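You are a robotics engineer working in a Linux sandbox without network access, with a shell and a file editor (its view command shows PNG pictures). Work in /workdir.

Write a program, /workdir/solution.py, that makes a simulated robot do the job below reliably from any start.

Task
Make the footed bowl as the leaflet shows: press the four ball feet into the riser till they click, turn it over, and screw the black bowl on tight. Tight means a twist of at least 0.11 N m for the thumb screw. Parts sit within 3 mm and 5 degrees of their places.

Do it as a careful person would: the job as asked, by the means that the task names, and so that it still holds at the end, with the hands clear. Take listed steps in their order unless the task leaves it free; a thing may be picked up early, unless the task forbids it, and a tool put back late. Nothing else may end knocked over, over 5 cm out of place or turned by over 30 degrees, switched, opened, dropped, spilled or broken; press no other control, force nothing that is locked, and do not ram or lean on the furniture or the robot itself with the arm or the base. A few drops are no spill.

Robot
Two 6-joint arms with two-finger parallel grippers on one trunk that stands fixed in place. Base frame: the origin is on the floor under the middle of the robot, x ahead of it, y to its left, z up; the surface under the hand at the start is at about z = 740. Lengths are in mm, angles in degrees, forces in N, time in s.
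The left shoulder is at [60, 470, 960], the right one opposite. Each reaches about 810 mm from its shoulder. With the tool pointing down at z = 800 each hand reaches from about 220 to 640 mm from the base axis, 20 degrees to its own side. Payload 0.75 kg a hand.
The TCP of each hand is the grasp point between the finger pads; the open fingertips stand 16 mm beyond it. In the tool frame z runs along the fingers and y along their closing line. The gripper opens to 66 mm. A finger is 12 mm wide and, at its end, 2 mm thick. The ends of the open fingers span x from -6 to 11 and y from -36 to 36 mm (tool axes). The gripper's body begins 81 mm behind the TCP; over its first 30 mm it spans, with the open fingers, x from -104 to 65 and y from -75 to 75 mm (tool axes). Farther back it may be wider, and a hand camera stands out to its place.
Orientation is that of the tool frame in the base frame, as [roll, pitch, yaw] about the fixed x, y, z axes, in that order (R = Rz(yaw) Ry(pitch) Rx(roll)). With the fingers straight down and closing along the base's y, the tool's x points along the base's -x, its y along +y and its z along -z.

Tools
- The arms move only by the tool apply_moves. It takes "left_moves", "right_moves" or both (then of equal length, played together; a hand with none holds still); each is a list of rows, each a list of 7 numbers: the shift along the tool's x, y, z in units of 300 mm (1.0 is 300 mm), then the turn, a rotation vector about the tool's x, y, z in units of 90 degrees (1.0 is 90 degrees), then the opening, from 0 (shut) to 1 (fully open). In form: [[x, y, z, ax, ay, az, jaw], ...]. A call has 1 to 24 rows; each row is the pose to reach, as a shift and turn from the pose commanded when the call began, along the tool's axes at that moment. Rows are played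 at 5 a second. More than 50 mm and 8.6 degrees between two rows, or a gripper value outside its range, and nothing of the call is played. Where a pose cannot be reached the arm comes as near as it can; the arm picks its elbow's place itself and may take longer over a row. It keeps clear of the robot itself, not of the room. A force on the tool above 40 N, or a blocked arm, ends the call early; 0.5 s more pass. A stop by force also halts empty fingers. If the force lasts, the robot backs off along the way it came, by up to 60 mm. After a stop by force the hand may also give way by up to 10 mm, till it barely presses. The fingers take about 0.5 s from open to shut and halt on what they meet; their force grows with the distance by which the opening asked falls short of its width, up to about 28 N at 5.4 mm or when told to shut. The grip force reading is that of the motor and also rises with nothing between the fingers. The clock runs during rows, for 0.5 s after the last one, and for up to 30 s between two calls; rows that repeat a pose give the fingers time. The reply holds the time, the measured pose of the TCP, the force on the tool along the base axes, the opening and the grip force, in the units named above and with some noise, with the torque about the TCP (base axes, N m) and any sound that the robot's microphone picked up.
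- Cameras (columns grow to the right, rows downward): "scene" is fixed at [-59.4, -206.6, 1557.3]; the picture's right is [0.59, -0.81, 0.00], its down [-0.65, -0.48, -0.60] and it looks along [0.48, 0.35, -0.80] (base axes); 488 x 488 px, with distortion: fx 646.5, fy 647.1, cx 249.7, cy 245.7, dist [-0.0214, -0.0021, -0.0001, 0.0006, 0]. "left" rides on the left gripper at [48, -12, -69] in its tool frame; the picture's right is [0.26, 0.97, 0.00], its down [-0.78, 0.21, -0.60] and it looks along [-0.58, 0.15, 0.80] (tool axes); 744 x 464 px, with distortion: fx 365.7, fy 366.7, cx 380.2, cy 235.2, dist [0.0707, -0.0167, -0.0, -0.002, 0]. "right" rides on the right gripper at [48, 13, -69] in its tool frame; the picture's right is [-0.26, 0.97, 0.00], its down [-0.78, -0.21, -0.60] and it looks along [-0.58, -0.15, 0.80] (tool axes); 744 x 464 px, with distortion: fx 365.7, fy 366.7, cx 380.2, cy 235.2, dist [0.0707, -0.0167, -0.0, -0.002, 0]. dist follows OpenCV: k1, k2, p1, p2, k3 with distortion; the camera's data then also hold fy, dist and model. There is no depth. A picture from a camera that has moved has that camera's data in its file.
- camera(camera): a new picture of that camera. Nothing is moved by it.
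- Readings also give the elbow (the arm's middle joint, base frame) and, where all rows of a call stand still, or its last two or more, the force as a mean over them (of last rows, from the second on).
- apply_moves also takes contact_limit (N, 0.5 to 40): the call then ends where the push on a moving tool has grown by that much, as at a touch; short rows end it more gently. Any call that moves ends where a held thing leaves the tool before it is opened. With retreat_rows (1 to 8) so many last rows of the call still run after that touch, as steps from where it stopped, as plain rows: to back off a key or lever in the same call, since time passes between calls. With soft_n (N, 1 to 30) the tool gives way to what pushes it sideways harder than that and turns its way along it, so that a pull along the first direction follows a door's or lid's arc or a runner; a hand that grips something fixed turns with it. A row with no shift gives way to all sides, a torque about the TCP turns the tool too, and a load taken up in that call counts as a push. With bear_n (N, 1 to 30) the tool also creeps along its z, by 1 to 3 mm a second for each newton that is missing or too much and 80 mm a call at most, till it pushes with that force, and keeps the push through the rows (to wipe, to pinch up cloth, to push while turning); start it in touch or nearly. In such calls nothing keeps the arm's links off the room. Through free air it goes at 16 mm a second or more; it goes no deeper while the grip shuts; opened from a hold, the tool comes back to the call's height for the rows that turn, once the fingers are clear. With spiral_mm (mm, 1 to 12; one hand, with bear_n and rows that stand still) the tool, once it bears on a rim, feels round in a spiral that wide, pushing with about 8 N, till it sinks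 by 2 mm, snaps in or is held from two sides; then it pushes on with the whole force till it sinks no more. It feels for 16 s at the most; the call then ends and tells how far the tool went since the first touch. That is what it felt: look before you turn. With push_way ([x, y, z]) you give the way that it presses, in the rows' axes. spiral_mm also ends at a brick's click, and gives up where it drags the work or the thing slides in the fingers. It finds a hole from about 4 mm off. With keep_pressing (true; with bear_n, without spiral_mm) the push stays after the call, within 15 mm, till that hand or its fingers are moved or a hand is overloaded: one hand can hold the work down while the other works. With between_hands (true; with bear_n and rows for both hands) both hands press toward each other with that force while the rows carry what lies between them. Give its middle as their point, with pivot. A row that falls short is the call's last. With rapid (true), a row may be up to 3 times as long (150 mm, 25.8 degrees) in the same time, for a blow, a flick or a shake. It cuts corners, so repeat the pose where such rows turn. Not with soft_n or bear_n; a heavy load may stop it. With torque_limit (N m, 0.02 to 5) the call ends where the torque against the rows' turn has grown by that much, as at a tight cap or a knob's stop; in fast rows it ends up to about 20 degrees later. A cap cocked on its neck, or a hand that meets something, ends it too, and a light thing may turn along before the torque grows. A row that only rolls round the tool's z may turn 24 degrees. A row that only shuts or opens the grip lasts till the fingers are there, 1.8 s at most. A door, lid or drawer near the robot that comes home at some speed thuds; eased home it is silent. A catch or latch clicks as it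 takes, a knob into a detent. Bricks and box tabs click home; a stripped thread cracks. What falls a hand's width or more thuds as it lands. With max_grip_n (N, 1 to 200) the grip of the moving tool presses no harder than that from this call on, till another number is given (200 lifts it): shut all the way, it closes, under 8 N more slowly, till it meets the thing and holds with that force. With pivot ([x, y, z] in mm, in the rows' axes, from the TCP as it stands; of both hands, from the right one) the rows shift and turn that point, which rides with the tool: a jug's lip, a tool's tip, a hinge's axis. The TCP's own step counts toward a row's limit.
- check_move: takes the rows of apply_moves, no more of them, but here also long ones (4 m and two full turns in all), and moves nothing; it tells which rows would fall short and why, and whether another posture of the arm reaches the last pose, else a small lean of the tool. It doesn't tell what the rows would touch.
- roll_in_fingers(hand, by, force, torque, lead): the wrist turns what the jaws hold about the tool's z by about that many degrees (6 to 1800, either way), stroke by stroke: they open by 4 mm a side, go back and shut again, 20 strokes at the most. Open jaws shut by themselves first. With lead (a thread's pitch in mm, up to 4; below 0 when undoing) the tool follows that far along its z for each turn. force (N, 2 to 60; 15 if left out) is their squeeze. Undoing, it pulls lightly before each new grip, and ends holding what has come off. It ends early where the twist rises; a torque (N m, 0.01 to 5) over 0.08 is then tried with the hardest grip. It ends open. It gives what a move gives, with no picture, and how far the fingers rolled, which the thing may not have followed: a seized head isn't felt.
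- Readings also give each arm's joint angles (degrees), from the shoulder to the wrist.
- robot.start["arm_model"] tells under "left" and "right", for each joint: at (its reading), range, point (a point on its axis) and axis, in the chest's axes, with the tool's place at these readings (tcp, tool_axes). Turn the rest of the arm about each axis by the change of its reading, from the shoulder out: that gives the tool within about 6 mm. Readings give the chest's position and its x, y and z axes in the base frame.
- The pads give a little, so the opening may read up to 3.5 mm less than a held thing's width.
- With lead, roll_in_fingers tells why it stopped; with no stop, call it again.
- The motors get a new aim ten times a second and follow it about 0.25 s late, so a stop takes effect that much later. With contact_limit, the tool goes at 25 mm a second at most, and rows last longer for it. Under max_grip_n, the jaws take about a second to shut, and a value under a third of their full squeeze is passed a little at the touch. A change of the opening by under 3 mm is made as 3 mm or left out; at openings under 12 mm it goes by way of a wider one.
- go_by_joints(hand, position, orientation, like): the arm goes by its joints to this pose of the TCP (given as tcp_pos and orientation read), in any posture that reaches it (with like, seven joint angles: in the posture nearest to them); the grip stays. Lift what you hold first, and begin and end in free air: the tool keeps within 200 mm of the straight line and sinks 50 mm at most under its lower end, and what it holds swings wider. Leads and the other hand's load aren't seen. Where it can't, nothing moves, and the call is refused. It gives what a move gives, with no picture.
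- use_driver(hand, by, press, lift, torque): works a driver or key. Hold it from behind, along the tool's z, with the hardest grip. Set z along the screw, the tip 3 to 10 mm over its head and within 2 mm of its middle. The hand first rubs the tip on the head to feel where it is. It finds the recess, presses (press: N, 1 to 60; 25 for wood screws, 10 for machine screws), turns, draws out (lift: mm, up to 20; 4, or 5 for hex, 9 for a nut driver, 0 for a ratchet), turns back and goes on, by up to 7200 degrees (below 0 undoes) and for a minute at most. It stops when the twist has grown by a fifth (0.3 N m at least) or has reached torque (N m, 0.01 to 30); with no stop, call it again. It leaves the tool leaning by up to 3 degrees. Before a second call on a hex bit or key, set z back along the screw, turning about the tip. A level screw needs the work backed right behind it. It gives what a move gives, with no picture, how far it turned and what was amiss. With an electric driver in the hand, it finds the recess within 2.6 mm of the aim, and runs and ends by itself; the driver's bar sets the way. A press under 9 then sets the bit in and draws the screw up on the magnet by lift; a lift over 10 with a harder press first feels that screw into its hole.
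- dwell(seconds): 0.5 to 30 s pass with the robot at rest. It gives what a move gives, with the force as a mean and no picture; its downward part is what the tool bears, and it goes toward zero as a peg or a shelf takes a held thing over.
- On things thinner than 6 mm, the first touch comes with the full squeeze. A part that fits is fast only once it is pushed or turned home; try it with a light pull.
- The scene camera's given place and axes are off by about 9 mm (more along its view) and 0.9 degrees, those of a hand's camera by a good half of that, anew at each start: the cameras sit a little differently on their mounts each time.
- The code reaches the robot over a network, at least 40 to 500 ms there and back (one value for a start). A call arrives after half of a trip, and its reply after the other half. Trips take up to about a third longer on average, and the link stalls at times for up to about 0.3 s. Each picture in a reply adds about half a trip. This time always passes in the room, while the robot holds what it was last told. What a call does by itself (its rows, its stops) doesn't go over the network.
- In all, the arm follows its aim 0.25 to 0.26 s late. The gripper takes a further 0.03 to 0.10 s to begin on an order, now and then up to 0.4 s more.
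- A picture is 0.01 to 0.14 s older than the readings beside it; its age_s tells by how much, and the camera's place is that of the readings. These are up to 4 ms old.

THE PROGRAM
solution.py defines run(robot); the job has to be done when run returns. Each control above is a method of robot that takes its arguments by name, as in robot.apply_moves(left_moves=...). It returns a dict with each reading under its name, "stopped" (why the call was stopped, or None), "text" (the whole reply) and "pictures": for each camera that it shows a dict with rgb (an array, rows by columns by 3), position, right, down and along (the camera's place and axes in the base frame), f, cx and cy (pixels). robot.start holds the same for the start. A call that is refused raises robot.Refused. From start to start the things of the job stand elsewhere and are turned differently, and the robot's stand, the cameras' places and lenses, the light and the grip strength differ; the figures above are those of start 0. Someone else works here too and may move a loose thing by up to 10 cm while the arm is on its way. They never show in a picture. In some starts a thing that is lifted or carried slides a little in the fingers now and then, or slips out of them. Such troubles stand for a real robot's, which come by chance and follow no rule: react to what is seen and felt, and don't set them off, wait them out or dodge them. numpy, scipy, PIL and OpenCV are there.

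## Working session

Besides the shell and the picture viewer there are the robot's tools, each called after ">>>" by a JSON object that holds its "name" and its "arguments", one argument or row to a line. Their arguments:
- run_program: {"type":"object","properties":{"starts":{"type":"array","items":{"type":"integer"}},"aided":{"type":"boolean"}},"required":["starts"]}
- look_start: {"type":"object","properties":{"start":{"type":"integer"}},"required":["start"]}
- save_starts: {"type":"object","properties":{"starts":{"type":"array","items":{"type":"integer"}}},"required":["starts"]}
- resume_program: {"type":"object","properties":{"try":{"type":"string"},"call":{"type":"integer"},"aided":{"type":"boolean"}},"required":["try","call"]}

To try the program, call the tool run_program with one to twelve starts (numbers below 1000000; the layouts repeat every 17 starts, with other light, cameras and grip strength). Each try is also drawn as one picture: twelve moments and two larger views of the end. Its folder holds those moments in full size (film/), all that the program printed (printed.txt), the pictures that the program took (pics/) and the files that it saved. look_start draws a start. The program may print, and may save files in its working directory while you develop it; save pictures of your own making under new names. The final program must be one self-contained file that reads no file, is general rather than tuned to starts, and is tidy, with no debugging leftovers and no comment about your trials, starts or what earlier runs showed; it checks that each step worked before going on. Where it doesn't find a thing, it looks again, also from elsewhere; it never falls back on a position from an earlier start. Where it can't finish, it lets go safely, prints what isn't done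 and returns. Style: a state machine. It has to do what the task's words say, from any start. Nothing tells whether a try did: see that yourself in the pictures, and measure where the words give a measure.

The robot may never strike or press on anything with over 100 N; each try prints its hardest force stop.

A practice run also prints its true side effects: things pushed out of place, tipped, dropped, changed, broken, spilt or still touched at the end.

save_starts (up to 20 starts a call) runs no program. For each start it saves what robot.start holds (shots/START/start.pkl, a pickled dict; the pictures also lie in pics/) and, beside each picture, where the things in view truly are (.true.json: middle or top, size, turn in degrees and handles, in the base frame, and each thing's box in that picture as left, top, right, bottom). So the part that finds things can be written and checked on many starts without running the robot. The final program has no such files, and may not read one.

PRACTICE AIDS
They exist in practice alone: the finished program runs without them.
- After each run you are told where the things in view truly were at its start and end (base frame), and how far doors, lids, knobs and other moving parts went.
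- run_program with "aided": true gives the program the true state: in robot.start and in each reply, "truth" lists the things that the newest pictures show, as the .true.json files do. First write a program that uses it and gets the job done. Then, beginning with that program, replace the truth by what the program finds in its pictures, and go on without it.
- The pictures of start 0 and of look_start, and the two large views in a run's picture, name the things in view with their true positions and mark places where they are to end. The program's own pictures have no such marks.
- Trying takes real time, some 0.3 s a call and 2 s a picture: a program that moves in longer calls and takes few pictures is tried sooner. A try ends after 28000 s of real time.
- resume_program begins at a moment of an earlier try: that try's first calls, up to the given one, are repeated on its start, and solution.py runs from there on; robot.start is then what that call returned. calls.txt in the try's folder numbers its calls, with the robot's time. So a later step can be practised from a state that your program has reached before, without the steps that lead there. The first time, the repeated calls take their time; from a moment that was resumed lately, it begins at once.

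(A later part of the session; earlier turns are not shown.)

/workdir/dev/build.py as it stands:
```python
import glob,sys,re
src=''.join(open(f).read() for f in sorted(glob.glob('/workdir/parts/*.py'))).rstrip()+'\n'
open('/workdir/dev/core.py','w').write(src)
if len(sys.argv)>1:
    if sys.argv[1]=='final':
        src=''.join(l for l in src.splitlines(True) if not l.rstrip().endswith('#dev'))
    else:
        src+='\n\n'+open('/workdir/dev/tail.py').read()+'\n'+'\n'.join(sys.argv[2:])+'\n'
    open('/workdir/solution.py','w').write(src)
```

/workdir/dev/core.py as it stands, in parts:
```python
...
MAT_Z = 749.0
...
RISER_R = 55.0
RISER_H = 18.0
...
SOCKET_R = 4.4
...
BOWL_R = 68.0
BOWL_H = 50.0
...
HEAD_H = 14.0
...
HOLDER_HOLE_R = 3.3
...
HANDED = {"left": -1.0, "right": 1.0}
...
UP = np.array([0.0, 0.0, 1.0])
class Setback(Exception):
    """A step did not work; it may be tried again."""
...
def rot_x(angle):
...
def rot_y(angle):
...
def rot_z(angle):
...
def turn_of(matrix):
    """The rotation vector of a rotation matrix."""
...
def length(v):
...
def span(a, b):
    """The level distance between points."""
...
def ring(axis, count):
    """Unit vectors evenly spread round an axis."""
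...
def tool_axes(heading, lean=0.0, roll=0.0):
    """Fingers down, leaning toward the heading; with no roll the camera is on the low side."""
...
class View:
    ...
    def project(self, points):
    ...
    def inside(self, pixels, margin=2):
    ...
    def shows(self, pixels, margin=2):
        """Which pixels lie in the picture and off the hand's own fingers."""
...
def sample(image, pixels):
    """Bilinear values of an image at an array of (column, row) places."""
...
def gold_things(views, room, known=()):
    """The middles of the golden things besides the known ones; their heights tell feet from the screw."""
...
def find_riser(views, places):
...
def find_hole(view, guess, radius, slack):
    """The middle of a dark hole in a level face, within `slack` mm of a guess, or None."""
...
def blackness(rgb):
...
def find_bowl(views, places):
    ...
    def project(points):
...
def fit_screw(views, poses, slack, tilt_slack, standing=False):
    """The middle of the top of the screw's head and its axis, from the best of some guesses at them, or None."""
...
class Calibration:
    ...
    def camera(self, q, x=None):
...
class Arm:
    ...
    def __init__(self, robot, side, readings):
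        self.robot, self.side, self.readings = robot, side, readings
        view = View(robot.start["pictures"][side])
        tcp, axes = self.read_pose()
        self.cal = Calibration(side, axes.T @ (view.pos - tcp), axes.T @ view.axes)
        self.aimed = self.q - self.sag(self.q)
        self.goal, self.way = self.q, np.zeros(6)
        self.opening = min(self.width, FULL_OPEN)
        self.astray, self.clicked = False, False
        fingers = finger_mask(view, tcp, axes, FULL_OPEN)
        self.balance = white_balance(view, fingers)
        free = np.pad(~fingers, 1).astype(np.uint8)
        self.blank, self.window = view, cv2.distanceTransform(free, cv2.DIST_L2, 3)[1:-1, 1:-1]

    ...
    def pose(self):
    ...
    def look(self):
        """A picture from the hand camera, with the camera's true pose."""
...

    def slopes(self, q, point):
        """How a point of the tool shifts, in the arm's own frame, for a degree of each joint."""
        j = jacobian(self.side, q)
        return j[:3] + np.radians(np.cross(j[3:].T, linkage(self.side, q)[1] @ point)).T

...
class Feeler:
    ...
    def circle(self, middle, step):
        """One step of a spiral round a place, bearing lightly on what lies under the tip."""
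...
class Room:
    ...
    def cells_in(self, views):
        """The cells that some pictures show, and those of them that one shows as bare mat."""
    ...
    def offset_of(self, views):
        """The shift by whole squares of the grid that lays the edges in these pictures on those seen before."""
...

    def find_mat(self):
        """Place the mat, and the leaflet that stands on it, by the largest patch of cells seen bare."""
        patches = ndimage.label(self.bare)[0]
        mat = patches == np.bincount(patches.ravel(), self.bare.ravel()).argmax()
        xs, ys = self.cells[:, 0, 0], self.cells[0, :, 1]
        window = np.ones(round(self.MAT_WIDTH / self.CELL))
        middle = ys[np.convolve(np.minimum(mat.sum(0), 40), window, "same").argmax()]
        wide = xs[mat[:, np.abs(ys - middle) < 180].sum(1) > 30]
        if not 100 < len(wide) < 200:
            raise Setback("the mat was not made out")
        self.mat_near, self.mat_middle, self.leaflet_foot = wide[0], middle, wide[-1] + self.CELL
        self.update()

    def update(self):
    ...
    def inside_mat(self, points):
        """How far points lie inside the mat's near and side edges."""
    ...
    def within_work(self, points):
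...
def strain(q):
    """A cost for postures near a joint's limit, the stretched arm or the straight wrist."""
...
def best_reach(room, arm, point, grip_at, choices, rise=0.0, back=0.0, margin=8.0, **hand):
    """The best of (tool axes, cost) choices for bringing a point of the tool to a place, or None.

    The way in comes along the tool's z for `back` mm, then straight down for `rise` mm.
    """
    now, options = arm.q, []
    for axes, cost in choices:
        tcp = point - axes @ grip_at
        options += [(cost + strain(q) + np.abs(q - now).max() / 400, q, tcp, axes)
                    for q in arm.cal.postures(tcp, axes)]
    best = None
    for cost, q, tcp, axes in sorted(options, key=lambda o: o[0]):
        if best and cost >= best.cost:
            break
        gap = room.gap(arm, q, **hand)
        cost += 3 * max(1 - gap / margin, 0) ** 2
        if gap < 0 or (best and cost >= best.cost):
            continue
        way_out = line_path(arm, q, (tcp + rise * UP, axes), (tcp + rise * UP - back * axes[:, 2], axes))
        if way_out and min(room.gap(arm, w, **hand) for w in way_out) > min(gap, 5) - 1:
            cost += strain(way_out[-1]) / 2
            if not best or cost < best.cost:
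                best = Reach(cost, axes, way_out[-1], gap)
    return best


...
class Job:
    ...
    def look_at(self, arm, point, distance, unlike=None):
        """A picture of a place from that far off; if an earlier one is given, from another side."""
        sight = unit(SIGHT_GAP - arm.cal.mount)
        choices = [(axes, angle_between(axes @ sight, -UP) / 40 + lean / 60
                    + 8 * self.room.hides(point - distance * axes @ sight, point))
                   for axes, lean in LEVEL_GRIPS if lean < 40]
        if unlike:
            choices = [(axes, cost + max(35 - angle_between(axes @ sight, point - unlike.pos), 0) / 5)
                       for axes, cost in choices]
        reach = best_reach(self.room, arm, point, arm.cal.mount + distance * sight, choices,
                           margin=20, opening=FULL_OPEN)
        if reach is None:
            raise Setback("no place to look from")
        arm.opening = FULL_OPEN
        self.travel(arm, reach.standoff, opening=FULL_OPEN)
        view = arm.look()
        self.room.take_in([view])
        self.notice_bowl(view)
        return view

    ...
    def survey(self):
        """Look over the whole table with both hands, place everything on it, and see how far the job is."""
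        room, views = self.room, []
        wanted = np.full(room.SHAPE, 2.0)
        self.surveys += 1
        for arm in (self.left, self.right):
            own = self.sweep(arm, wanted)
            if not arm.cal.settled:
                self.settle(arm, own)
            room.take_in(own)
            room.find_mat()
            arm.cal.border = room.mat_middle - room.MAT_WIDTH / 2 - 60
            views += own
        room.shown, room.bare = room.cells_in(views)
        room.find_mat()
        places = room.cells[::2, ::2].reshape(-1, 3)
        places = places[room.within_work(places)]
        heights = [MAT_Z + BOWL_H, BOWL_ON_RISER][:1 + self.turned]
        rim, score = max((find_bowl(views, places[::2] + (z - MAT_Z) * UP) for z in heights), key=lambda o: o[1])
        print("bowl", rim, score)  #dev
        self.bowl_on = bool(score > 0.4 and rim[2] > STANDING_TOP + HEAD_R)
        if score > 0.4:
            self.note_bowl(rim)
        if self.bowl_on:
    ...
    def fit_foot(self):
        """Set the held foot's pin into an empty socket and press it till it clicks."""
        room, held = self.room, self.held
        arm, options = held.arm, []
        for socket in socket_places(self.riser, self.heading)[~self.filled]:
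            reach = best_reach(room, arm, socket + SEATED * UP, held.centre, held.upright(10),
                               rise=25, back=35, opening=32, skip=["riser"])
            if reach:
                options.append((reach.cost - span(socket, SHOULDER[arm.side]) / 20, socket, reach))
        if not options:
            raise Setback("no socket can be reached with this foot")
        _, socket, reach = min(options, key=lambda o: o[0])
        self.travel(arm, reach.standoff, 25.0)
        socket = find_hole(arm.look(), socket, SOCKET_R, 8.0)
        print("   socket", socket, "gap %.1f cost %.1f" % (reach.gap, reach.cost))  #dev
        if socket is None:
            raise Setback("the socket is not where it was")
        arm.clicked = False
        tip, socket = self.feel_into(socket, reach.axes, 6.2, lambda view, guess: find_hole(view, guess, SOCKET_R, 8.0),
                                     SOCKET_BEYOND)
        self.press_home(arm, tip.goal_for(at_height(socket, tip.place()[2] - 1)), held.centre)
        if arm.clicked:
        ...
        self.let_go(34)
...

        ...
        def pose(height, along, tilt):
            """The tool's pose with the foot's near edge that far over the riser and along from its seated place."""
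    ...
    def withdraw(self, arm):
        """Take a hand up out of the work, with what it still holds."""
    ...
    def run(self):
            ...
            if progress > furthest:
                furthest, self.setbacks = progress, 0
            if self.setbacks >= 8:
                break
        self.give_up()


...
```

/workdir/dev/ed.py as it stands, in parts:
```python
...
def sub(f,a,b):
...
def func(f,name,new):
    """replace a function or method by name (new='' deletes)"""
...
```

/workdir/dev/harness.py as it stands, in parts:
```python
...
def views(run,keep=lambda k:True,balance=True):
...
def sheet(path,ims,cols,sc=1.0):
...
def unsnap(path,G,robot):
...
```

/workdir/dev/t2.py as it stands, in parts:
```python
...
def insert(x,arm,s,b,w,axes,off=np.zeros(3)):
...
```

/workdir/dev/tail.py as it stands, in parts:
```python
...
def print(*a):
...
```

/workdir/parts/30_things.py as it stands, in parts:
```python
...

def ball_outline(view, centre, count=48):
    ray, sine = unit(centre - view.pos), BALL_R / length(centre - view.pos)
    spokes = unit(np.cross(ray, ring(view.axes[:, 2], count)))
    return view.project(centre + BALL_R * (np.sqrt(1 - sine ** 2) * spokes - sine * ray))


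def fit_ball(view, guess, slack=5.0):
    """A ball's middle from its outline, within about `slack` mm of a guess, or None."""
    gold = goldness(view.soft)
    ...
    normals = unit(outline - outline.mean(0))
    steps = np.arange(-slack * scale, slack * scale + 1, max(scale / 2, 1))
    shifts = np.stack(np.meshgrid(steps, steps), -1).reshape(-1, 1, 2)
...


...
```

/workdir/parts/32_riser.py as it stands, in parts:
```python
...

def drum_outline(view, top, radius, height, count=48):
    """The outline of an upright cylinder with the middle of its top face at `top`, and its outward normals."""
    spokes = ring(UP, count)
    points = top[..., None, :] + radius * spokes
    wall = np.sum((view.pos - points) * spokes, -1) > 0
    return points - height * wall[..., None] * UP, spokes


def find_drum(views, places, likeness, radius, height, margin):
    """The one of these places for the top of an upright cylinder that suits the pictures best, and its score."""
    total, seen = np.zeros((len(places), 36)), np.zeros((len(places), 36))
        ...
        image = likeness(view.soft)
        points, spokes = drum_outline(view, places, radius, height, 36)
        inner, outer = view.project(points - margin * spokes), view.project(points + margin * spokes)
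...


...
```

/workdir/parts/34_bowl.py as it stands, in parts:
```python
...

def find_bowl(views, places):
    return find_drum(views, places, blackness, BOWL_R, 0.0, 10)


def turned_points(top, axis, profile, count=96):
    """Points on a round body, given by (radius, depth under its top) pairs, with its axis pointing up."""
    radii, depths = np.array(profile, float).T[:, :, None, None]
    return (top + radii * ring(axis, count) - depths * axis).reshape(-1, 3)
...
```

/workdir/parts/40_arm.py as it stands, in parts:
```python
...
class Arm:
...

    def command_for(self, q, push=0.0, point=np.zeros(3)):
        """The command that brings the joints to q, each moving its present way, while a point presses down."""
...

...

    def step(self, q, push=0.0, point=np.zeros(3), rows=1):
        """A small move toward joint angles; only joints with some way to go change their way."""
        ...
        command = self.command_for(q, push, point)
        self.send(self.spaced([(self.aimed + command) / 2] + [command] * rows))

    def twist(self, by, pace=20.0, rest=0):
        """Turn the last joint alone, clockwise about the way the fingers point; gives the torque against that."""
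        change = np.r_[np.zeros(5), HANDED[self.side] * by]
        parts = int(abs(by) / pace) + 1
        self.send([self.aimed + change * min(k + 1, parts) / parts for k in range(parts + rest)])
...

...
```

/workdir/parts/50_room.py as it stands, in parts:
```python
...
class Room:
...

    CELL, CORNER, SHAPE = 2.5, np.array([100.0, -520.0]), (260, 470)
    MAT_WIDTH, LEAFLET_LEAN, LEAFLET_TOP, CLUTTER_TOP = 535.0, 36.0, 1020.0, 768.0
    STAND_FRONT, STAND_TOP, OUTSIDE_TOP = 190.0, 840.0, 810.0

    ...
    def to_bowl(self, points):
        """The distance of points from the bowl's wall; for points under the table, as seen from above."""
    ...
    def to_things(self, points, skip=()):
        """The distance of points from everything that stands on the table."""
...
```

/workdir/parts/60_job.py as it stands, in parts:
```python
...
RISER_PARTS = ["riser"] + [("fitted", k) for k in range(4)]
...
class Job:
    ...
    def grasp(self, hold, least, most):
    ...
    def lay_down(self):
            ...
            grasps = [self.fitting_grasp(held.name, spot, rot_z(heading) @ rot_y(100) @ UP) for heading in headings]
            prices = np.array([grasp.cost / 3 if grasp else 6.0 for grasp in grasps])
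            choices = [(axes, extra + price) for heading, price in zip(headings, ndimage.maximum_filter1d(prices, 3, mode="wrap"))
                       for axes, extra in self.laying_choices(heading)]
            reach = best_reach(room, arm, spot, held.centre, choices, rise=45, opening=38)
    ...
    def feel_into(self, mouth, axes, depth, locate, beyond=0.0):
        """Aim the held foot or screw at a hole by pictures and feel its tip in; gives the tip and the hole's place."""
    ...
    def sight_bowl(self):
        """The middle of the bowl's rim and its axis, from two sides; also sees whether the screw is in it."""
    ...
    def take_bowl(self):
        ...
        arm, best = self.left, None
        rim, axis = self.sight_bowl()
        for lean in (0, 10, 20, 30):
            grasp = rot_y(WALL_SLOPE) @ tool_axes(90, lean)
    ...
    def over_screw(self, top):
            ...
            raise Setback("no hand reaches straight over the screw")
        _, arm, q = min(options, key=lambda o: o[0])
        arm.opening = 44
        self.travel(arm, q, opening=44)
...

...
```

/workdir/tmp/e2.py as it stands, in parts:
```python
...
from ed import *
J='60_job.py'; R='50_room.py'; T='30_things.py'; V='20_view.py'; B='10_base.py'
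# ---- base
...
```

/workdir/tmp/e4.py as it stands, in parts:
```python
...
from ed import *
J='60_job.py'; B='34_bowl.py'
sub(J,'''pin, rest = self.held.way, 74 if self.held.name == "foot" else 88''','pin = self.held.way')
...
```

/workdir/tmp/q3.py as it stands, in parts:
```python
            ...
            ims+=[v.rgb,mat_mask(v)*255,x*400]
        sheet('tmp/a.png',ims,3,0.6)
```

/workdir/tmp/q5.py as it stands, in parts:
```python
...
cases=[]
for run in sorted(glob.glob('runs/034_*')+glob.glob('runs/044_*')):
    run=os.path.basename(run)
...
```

```bash
cd /workdir; python3 - <<'E'
import sys; sys.path.insert(0,'dev')
from ed import *
sub('60_job.py','''            room.take_in(own)
            room.find_mat()
            arm.cal.border = room.mat_middle - room.MAT_WIDTH / 2 - 60
            views += own
        room.shown, room.bare = room.cells_in(views)
        room.find_mat()
''','''            views += own
            room.map_out(views)
            arm.cal.border = room.mat_middle - room.MAT_WIDTH / 2 - 60
''')
func('50_room.py','take_in','''
    def take_in(self, view):
        shown, bare = self.cells_in([view])
        self.shown |= shown
        self.bare |= bare
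        self.update()
''')
sub('60_job.py','self.room.take_in([view])','self.room.take_in(view)')
func('50_room.py','find_mat','''
    def map_out(self, views):
        """Begin the map anew; place the mat, and the leaflet that stands on it, by the largest patch seen bare."""
        shown, bare = self.cells_in(views)
        patches = ndimage.label(ndimage.binary_opening(bare, iterations=2))[0]
        mat = patches == np.bincount(patches.ravel(), patches.ravel() > 0).argmax()
        xs, ys = self.cells[:, 0, 0], self.cells[0, :, 1]
        window = np.ones(round(self.MAT_WIDTH / self.CELL))
        middle = ys[np.convolve(np.minimum(mat.sum(0), 40), window, "same").argmax()]
        wide = xs[mat[:, np.abs(ys - middle) < 180].sum(1) > 30]
        if not 100 < len(wide) < 200:
            raise Setback("the mat was not made out")
        self.shown, self.bare = shown, bare
        self.mat_near, self.mat_middle, self.leaflet_foot = wide[0], middle, wide[-1] + self.CELL
        self.update()
''')
sub('60_job.py','''        socket = find_hole(arm.look(), socket, SOCKET_R, 8.0)
''','''        view = arm.look()
        if view.inside(view.project(socket), 35):
            socket = find_hole(view, socket, SOCKET_R, 8.0)
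''')
sub('40_arm.py','''        self.astray, self.clicked = False, False
''','''        self.astray, self.clicked = False, False
        self.failed_at = []
''')
sub('40_arm.py','''    def slopes(self, q, point):''','''    def misgiving(self, tcp, axes):
        """A cost for poses like those in which a step has gone wrong."""
        return sum(1.5 * max(1 - length(turn_of(axes @ r.T)) / 40, 0) for p, r in self.failed_at if span(p, tcp) < 70)

    def slopes(self, q, point):''')
sub('50_room.py','''        options += [(cost + strain(q) + np.abs(q - now).max() / 400, q, tcp, axes)
''','''        options += [(cost + strain(q) + arm.misgiving(tcp, axes) + np.abs(q - now).max() / 400, q, tcp, axes)
''')
sub('60_job.py','''        for arm in (self.left, self.right):
            self.withdraw(arm)
''','''        for arm in (self.left, self.right):
            arm.failed_at.append(arm.pose())
            self.withdraw(arm)
''')
sub('60_job.py','''                furthest, self.setbacks = progress, 0
''','''                furthest, self.setbacks = progress, 0
                self.left.failed_at, self.right.failed_at = [], []
''')
E
python3 dev/build.py; cat > tmp/q9.py <<'E'
import sys,glob,os; sys.path.insert(0,'dev')
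from harness import *
import cv2, numpy as np, core
from core import *
np.set_printoptions(precision=1,suppress=True,linewidth=200)
core.print=lambda *a:None
ims=[]
for run in sorted(glob.glob('runs/034_*')+glob.glob('runs/044_*')):
    st=sorted(glob.glob(run+'/*CHECK_RISER.state'))[0]; n=int(os.path.basename(st)[:3]); run=os.path.basename(run)
    job=unsnap(st,vars(core),None); vs=views(run,lambda k:k['n']<=n and k['tag'].startswith('sweep'))
    for v in vs: v.pos,v.axes=getattr(job,v.side).cal.camera(v.q)
    r=job.room; old=np.array([r.mat_near,r.mat_middle,r.leaflet_foot]); base=np.array([job.riser[0],job.riser[1],job.riser[0]])
    r.map_out([v for v in vs if v.side=='left']); l=np.array([r.mat_near,r.mat_middle,r.leaflet_foot]); off=r.offset_of([v for v in vs if v.side=='right'])
    r.map_out(vs); new=np.array([r.mat_near,r.mat_middle,r.leaflet_foot])
    places=r.cells[::2,::2].reshape(-1,3); places=places[r.within_work(places)]
    rim,sb=find_bowl(vs,places[::2]+BOWL_H*UP); top,sr=find_riser(vs,places[r.inside_mat(places)>20]+RISER_H*UP)
    g=[p for p in gold_things(vs,r) if span(p,top)>60]
    print(run[9:],'old',old-base,'left',l-base,'new',new-base,off,'bowl %.2f riser %.2f'%(sb,sr),len(g))
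    ims.append(np.dstack([r.shown*80,r.bare*200,0*r.bare]))
sheet('tmp/a.png',ims,5,0.62)
E
python3 tmp/q9.py
```

```text
15 old [-190.     2.5  172.5] left [-187.5    2.5  172.5] new [-190.     5.   172.5] [0. 0.] bowl 1.00 riser 0.96 5
16 old [-190.     2.5  175. ] left [-187.5    5.   172.5] new [-187.5    5.   172.5] [0. 0.] bowl 0.99 riser 0.97 5
18 old [-187.5    0.   175. ] left [-187.5    0.   175. ] new [-187.5    0.   175. ] [0. 0.] bowl 0.42 riser 0.97 5
19 old [-187.5   -2.5  175. ] left [-187.5   -2.5  175. ] new [-187.5   -2.5  175. ] [0. 0.] bowl 0.61 riser 0.95 5
21 old [-190.     2.5  175. ] left [-187.5    2.5  172.5] new [-187.5    2.5  172.5] [0. 0.] bowl 0.94 riser 0.97 5
24 old [-250.    -2.5  175. ] left [-187.5   -2.5  172.5] new [-250.    -2.5  172.5] [0. 0.] bowl 1.00 riser 0.97 5
25 old [-190.     2.5  175. ] left [-190.     2.5  172.5] new [-190.     2.5  172.5] [0. 0.] bowl 1.00 riser 0.96 5
27 old [-187.5   -2.5  172.5] left [-187.5   -2.5  172.5] new [-187.5   -2.5  172.5] [0. 0.] bowl 1.00 riser 0.94 5
31 old [-190.    -2.5  172.5] left [-187.5   -2.5  172.5] new [-187.5   -2.5  172.5] [0. 0.] bowl 0.88 riser 0.99 5
39 old [-187.5   -2.5  172.5] left [-187.5   -2.5  172.5] new [-187.5   -2.5  172.5] [0. 0.] bowl 1.00 riser 0.96 5
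43 old [-190.     2.5  175. ] left [-187.5    5.   172.5] new [-187.5    5.   172.5] [0. 0.] bowl 1.00 riser 0.95 5
45 old [-190.     2.5  175. ] left [-187.5    5.   172.5] new [-187.5    2.5  172.5] [0. 0.] bowl 0.63 riser 0.96 5
47 old [-190.     2.5  175. ] left [-187.5    5.   172.5] new [-187.5    2.5  172.5] [0. 0.] bowl 1.00 riser 0.95 5
49 old [-217.5  -52.5  235. ] left [-187.5    2.5  172.5] new [-187.5    2.5  172.5] [0. 0.] bowl 1.00 riser 0.95 5
50 old [-187.5    2.5  172.5] left [-187.5    2.5  172.5] new [-190.     5.   172.5] [0. 0.] bowl 1.00 riser 0.96 5
51 old [-187.5    2.5  172.5] left [-187.5    5.   172.5] new [-187.5    2.5  172.5] [0. 0.] bowl 0.66 riser 0.98 5
52 old [-190.    -2.5  175. ] left [-187.5    0.   172.5] new [-187.5    0.   175. ] [0. 0.] bowl 0.73 riser 0.97 5
53 old [-190.     2.5  177.5] left [-187.5    5.   172.5] new [-187.5    2.5  172.5] [0. 0.] bowl 0.66 riser 0.96 5
54 old [-190.    -2.5  175. ] left [-187.5    0.   172.5] new [-187.5   -2.5  172.5] [0. 0.] bowl 1.00 riser 0.99 5
55 old [-192.5   -2.5  180. ] left [-187.5   -2.5  172.5] new [-187.5   -2.5  172.5] [0. 0.] bowl 0.94 riser 0.96 5
```

View /workdir/tmp/a.png

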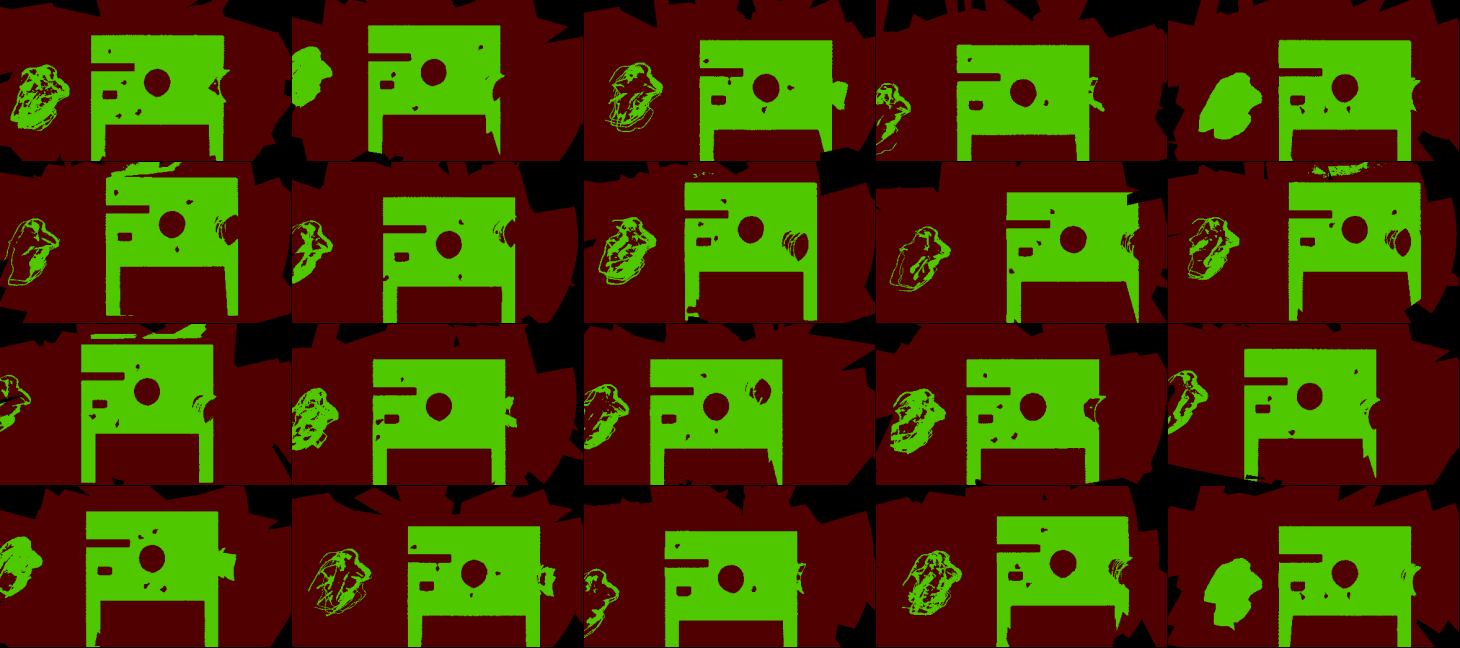

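```bash
cd /workdir; for r in runs/034_* runs/044_*; do echo -n "${r:14}:"; grep -m1 '^bowl' $r/trace.txt | sed -E 's/.*\] (....).*/\1/' | tr '\n' ' '; done; echo; cat > tmp/q10.py <<'E'
import sys,glob,os; sys.path.insert(0,'dev')
from harness import *
import cv2, numpy as np, core
from core import *
ims=[]
for run in ('034_start18','044_start45'):
    st=sorted(glob.glob('runs/'+run+'/*CHECK_RISER.state'))[0]; n=int(os.path.basename(st)[:3])
    job=unsnap(st,vars(core),None); vs=views(run,lambda k:k['n']<=n and k['tag'].startswith('sweep'))
    rim=job.room.things['bowl'][0]; k=0
    for v in vs:
        v.pos,v.axes=getattr(job,v.side).cal.camera(v.q)
        c=v.project(rim)
        if v.shows(c,30) and length(rim-v.pos)<450 and k<3:
            k+=1; im=v.rgb.astype(np.uint8).copy()
            for p in v.project(rim+BOWL_R*ring(UP,36)): cv2.circle(im,tuple(p.astype(int).tolist()),2,(255,0,255),-1)
            ims+=[im,blackness(v.soft)*255]
sheet('tmp/a.png',ims,4,0.5)
E
python3 tmp/q10.py
```

```text
15:0.99 16:0.99 18:0.43 19:0.65 21:0.94 24:0.83 25:0.99 27:0.99 31:0.88 39:0.99 43:0.64 45:0.63 47:0.99 49:0.39 50:0.99 51:0.66 52:0.72 53:0.56 54:0.99 55:0.94 
```

View /workdir/tmp/a.png

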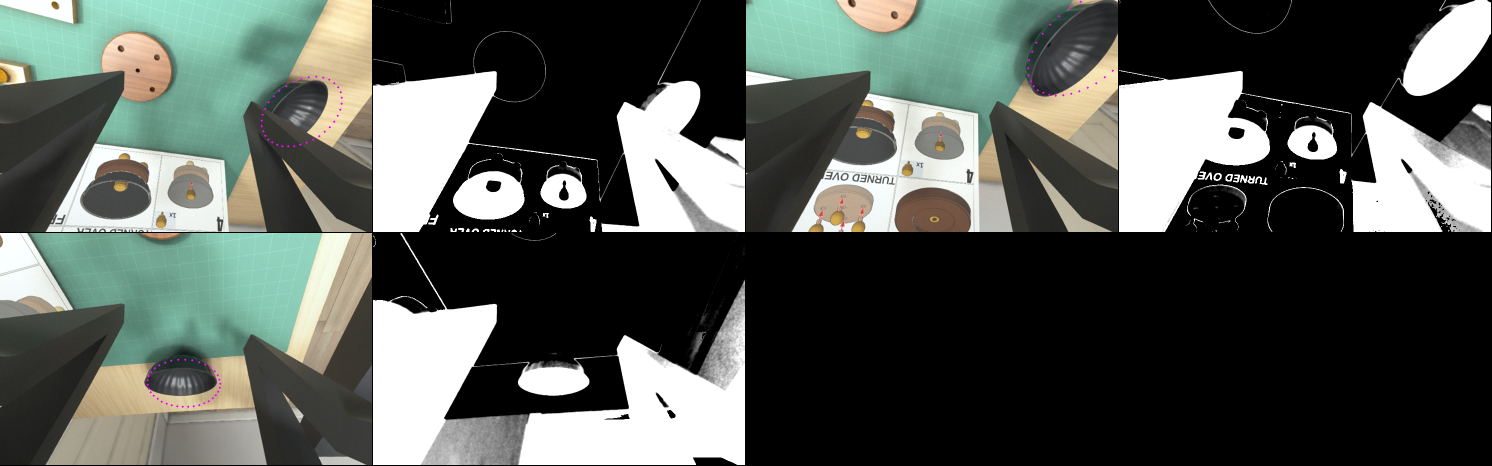

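```bash
cd /workdir; python3 - <<'E'
import sys; sys.path.insert(0,'dev')
from ed import *
sub('32_riser.py','''def drum_outline(view, top, radius, height, count=48):
    """The outline of an upright cylinder with the middle of its top face at `top`, and its outward normals."""
    spokes = ring(UP, count)
''','''def drum_outline(view, top, radius, height, count, axis=UP):
    """The outline of a cylinder with the middle of its top face at `top`, and its outward normals."""
    spokes = ring(axis, count)
''')
sub('32_riser.py','wall[..., None] * UP, spokes','wall[..., None] * axis, spokes')
sub('32_riser.py','''def find_drum(views, places, likeness, radius, height, margin):
    """The one of these places for the top of an upright cylinder that''','''def find_drum(views, places, likeness, radius, height, margin, axis=UP):
    """The one of these places for the top of a cylinder that''')
sub('32_riser.py','drum_outline(view, places, radius, height, 36)','drum_outline(view, places, radius, height, 36, axis)')
func('34_bowl.py','find_bowl','''
def find_bowl(views, places):
    """The middle of the bowl's rim and a score; the bowl stands level, or leans out over the mat's left edge."""
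    upright = find_drum(views, places, blackness, BOWL_R, 0.0, 10)
    leaning = find_drum(views, places - 5 * UP, blackness, BOWL_R, 0.0, 10, rot_x(-18) @ UP)
    return leaning if leaning[1] > upright[1] + 0.12 else upright
''')
sub('50_room.py','''        self.mat_near, self.mat_middle, self.leaflet_foot = wide[0], middle, wide[-1] + self.CELL
''','''        self.mat_middle, self.leaflet_foot = middle, wide[-1] + self.CELL
        self.mat_near = max(wide[0], self.leaflet_foot - self.MAT_DEPTH)
''')
sub('50_room.py','''    MAT_WIDTH, LEAFLET_LEAN, LEAFLET_TOP, CLUTTER_TOP = 535.0, 36.0, 1020.0, 768.0
''','''    MAT_WIDTH, MAT_DEPTH = 535.0, 362.5         # the depth is that in front of the leaflet
    LEAFLET_LEAN, LEAFLET_TOP, CLUTTER_TOP = 36.0, 1020.0, 768.0
''')
sub('50_room.py','if not 100 < len(wide) < 200:','if not 100 < len(wide) < 220:')
E
python3 dev/build.py; sed -i "s/print(run\[9:\].*/print(run[9:],new-base,off,'bowl %.2f riser %.2f'%(sb,sr),len(g),rim-r.things.get('bowl',[rim])[0])/" tmp/q9.py; python3 tmp/q9.py
```

```text
15 [-190.     5.   172.5] [0. 0.] bowl 1.00 riser 0.96 5 [ 0. 10.  0.]
16 [-187.5    5.   172.5] [0. 0.] bowl 0.99 riser 0.97 5 [0. 0. 0.]
18 [-187.5    0.   175. ] [0. 0.] bowl 0.42 riser 0.97 5 [0. 0. 0.]
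19 [-187.5   -2.5  175. ] [0. 0.] bowl 0.94 riser 0.95 5 [ 5.  5. -5.]
21 [-187.5    2.5  172.5] [0. 0.] bowl 0.94 riser 0.97 5 [0. 0. 0.]
24 [-190.    -2.5  172.5] [0. 0.] bowl 1.00 riser 0.97 5 [-5. -5.  0.]
25 [-190.     2.5  172.5] [0. 0.] bowl 1.00 riser 0.96 5 [0. 0. 0.]
27 [-187.5   -2.5  172.5] [0. 0.] bowl 1.00 riser 0.94 5 [5. 5. 0.]
31 [-187.5   -2.5  172.5] [0. 0.] bowl 0.88 riser 0.99 5 [0. 0. 0.]
39 [-187.5   -2.5  172.5] [0. 0.] bowl 1.00 riser 0.96 5 [0. 0. 0.]
43 [-187.5    5.   172.5] [0. 0.] bowl 1.00 riser 0.95 5 [  0. -10.   0.]
45 [-187.5    2.5  172.5] [0. 0.] bowl 0.98 riser 0.96 5 [ 5. -5. -5.]
47 [-187.5    2.5  172.5] [0. 0.] bowl 1.00 riser 0.95 5 [0. 0. 0.]
49 [-187.5    2.5  172.5] [0. 0.] bowl 1.00 riser 0.95 5 [0. 0. 0.]
50 [-190.     5.   172.5] [0. 0.] bowl 1.00 riser 0.96 5 [-5. -5.  0.]
51 [-187.5    2.5  172.5] [0. 0.] bowl 0.91 riser 0.98 5 [ 0. 10. -5.]
52 [-187.5    0.   175. ] [0. 0.] bowl 0.94 riser 0.97 5 [10.  0. -5.]
53 [-187.5    2.5  172.5] [0. 0.] bowl 0.96 riser 0.96 5 [-5. -5. -5.]
54 [-187.5   -2.5  172.5] [0. 0.] bowl 1.00 riser 0.99 5 [0. 0. 0.]
55 [-187.5   -2.5  172.5] [0. 0.] bowl 0.94 riser 0.96 5 [  0. -10.   0.]
```

```bash
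cd /workdir; cat > dev/lint.py <<'E'
import ast,re,collections
src=''.join(l for l in open('/workdir/dev/core.py') if not l.rstrip().endswith('#dev'))
t=ast.parse(src); used=collections.Counter(); defs=[]
for n in ast.walk(t):
    if isinstance(n,ast.Name): (used.update([n.id]) if isinstance(n.ctx,ast.Load) else defs.append((n.id,n.lineno)))
    elif isinstance(n,ast.Attribute): (used.update([n.attr]) if isinstance(n.ctx,ast.Load) else defs.append((n.attr,n.lineno)))
    elif isinstance(n,(ast.FunctionDef,ast.ClassDef)): defs.append((n.name,n.lineno))
print('unused',[d for d in defs if not used[d[0]] and d[0] not in('_','__init__') and not used[d[0].upper()]])
for f in ast.walk(t):
    if isinstance(f,ast.FunctionDef):
        loads={n.id for n in ast.walk(f) if isinstance(n,ast.Name) and isinstance(n.ctx,ast.Load)}
        st={n.id for n in ast.walk(f) if isinstance(n,ast.Name) and isinstance(n.ctx,ast.Store)}|{a.arg for a in f.args.args}
        if st-loads-{'_','self'}: print('local',f.name,st-loads-{'_','self'})
        if f.args.defaults:
            names=[a.arg for a in f.args.args if a.arg!='self']; k=len(names)-len(f.args.defaults)
            calls=[c for c in ast.walk(t) if isinstance(c,ast.Call) and getattr(c.func,'id',getattr(c.func,'attr',None))==f.name]
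            for i,a in enumerate(names[k:],k):
                if calls and not any(len(c.args)>i or any(kw.arg in(a,None) for kw in c.keywords) or any(isinstance(x,ast.Starred) for x in c.args) for c in calls): print('never given',f.name,a)
print('long',[(i+1,len(l)) for i,l in enumerate(src.splitlines()) if len(l)>120]); print(len(src.splitlines()),'lines')
E
python3 dev/lint.py; grep -v '#dev$' dev/core.py | awk 'length>120'
```

```text
unused []
never given ball_outline count
never given fit_ball slack
never given step rows
never given twist pace
local finish {'rim'}
long [(486, 124), (651, 121), (1059, 123), (1384, 123), (1423, 121), (1913, 123), (1925, 121), (1945, 130), (2080, 122), (2239, 126), (2361, 128), (2377, 121), (2411, 122)]
2557 lines
    for image, reach, least in ((-gold, 2.5 * scale + 2, 0.015), (-gold, scale + 2, 0.015), (view.light[..., 2], 2.5, 0.7)):
    inner, outer = (sample(grey, view.project(places[:, None] + r * ring(UP, 12))) for r in (radius - 1.5, radius + 1.8))
        return (sample(self.window, view.project(points)) > 20) & (length(points - view.pos) < 1.5 * (view.pos[2] - MAT_Z))
                gaps.append(self.to_bowl(points) if name == "bowl" else np.maximum(span(points, centre) - radius, z - top))
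    """If the way between two postures straightens the wrist: two postures on it between which that joint alone moves."""
        ways = np.array([axes @ rot_x(side) @ rot_y(lean) @ UP for lean in range(15, 75, 3) for side in range(-21, 22, 3)])
        choices = [(rot_z(heading) @ rot_y(180 - tilt) @ rot_z(roll + half) @ in_hand, (tilt - 74) / 12 + abs(roll) / 50)
            choices = [(axes, extra + price) for heading, price in zip(headings, ndimage.maximum_filter1d(prices, 3, mode="wrap"))
            if (room.to_things(track - 15 * UP, RISER_PARTS) < [RISER_R + 5, 35]).any() or room.inside_mat(track[1]) < 25:
        """Dip the near edge of the held bowl's foot into the riser's seat, draw it to the seat's wall, and lower the rest."""
        pose = fit_screw([view], [(tcp + axes @ (centre - HEAD_H / 2 * way), -axes @ way) for centre, way in guesses], 4.0, 6.0)
        _, mouth = self.feel_into(mouth, reach.axes, 7.0, lambda view, guess: find_hole(view, guess, HOLDER_HOLE_R, 4.0))
        options = [(strain(q * [1, 1, 1, 1, 1, 0]) + abs(q[5] + 157 * HANDED[arm.side]) / 5 + (arm is self.right), arm, q)
```

```bash
cd /workdir; python3 - <<'E'
import sys; sys.path.insert(0,'dev')
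from ed import *
sub('30_things.py','def ball_outline(view, centre, count=48):','def ball_outline(view, centre):')
sub('30_things.py','ring(view.axes[:, 2], count)','ring(view.axes[:, 2], 48)')
sub('30_things.py','''def fit_ball(view, guess, slack=5.0):
    """A ball's middle from its outline, within about `slack` mm of a guess, or None."""''','''def fit_ball(view, guess):
    """A ball's middle from its outline, within about 5 mm of a guess, or None."""''')
sub('30_things.py','np.arange(-slack * scale, slack * scale + 1, max(scale / 2, 1))','np.arange(-5 * scale, 5 * scale + 1, max(scale / 2, 1))')
sub('30_things.py','''    for image, reach, least in ((-gold, 2.5 * scale + 2, 0.015), (-gold, scale + 2, 0.015), (view.light[..., 2], 2.5, 0.7)):
''','''    stages = (-gold, 2.5 * scale + 2, 0.015), (-gold, scale + 2, 0.015), (view.light[..., 2], 2.5, 0.7)
    for image, reach, least in stages:
''')
sub('32_riser.py','''    inner, outer = (sample(grey, view.project(places[:, None] + r * ring(UP, 12))) for r in (radius - 1.5, radius + 1.8))
''','''    inner, outer = (sample(grey, view.project(places[:, None] + (radius + by) * ring(UP, 12))) for by in (-1.5, 1.8))
''')
sub('40_arm.py','''        return (sample(self.window, view.project(points)) > 20) & (length(points - view.pos) < 1.5 * (view.pos[2] - MAT_Z))
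''','''        steep = length(points - view.pos) < 1.5 * (view.pos[2] - MAT_Z)
        return steep & (sample(self.window, view.project(points)) > 20)
''')
sub('40_arm.py','point=np.zeros(3), rows=1):','point=np.zeros(3)):')
sub('40_arm.py','[(self.aimed + command) / 2] + [command] * rows)','[(self.aimed + command) / 2, command])')
sub('40_arm.py','def twist(self, by, pace=20.0, rest=0):','def twist(self, by, rest=0):')
sub('40_arm.py','int(abs(by) / pace) + 1','int(abs(by) / 20) + 1')
sub('50_room.py','''                gaps.append(self.to_bowl(points) if name == "bowl" else np.maximum(span(points, centre) - radius, z - top))
''','''                gaps.append(self.to_bowl(points) if name == "bowl"
                            else np.maximum(span(points, centre) - radius, z - top))
''')
sub('50_room.py','''"""If the way between two postures straightens the wrist: two postures on it between which that joint alone moves."""''','''"""If the wrist straightens between two postures: two more between which that joint alone moves."""''')
sub('60_job.py','''        ways = np.array([axes @ rot_x(side) @ rot_y(lean) @ UP for lean in range(15, 75, 3) for side in range(-21, 22, 3)])
''','''        ways = np.array([axes @ rot_x(side) @ rot_y(lean) @ UP
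                         for lean in range(15, 75, 3) for side in range(-21, 22, 3)])
''')
sub('60_job.py','''        choices = [(rot_z(heading) @ rot_y(180 - tilt) @ rot_z(roll + half) @ in_hand, (tilt - 74) / 12 + abs(roll) / 50)
''','''        choices = [(tool_axes(heading, tilt, roll + half) @ in_hand, (tilt - 74) / 12 + abs(roll) / 50)
''')
sub('60_job.py','''            prices = np.array([grasp.cost / 3 if grasp else 6.0 for grasp in grasps])
            choices = [(axes, extra + price) for heading, price in zip(headings, ndimage.maximum_filter1d(prices, 3, mode="wrap"))
''','''            prices = ndimage.maximum_filter1d([grasp.cost / 3 if grasp else 6.0 for grasp in grasps], 3, mode="wrap")
            choices = [(axes, extra + price) for heading, price in zip(headings, prices)
''')
sub('60_job.py','''            if (room.to_things(track - 15 * UP, RISER_PARTS) < [RISER_R + 5, 35]).any() or room.inside_mat(track[1]) < 25:
''','''            space = room.to_things(track - 15 * UP, RISER_PARTS)
            if space[0] < RISER_R + 5 or space[1] < 35 or room.inside_mat(track[1]) < 25:
''')
sub('60_job.py','''"""Dip the near edge of the held bowl's foot into the riser's seat, draw it to the seat's wall, and lower the rest."""''','''"""Dip the near edge of the held bowl's foot into the riser's seat, draw it to the wall, and lower the rest."""''')
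sub('60_job.py','''        pose = fit_screw([view], [(tcp + axes @ (centre - HEAD_H / 2 * way), -axes @ way) for centre, way in guesses], 4.0, 6.0)
''','''        poses = [(tcp + axes @ (centre - HEAD_H / 2 * way), -axes @ way) for centre, way in guesses]
        pose = fit_screw([view], poses, 4.0, 6.0)
''')
sub('60_job.py','''        _, mouth = self.feel_into(mouth, reach.axes, 7.0, lambda view, guess: find_hole(view, guess, HOLDER_HOLE_R, 4.0))
''','''        _, mouth = self.feel_into(mouth, reach.axes, 7.0,
                                  lambda view, guess: find_hole(view, guess, HOLDER_HOLE_R, 4.0))
''')
sub('60_job.py','''        options = [(strain(q * [1, 1, 1, 1, 1, 0]) + abs(q[5] + 157 * HANDED[arm.side]) / 5 + (arm is self.right), arm, q)
                   for arm in (self.left, self.right) for heading in range(0, 360, 5)
''','''        def cost(option):
            arm, q = option
            return strain(q * [1, 1, 1, 1, 1, 0]) + abs(q[5] + 157 * HANDED[arm.side]) / 5 + (arm is self.right)

        options = [(arm, q) for arm in (self.left, self.right) for heading in range(0, 360, 5)
''')
sub('60_job.py','''        _, arm, q = min(options, key=lambda o: o[0])
''','''        arm, q = min(options, key=cost)
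''')
sub('60_job.py','''        rim, axis = self.sight_bowl()
        if not self.screw_in or angle''','''        _, axis = self.sight_bowl()
        if not self.screw_in or angle''')
E
python3 dev/build.py dev; python3 dev/lint.py; python3 -c "
import sys; sys.path.insert(0,'dev'); import core; from scipy import ndimage; print(ndimage.maximum_filter1d([0.5,6.0,0.2,0.1],3,mode='wrap'))"
```

```text
unused []
long []
2567 lines
[6.  6.  6.  0.5]
```

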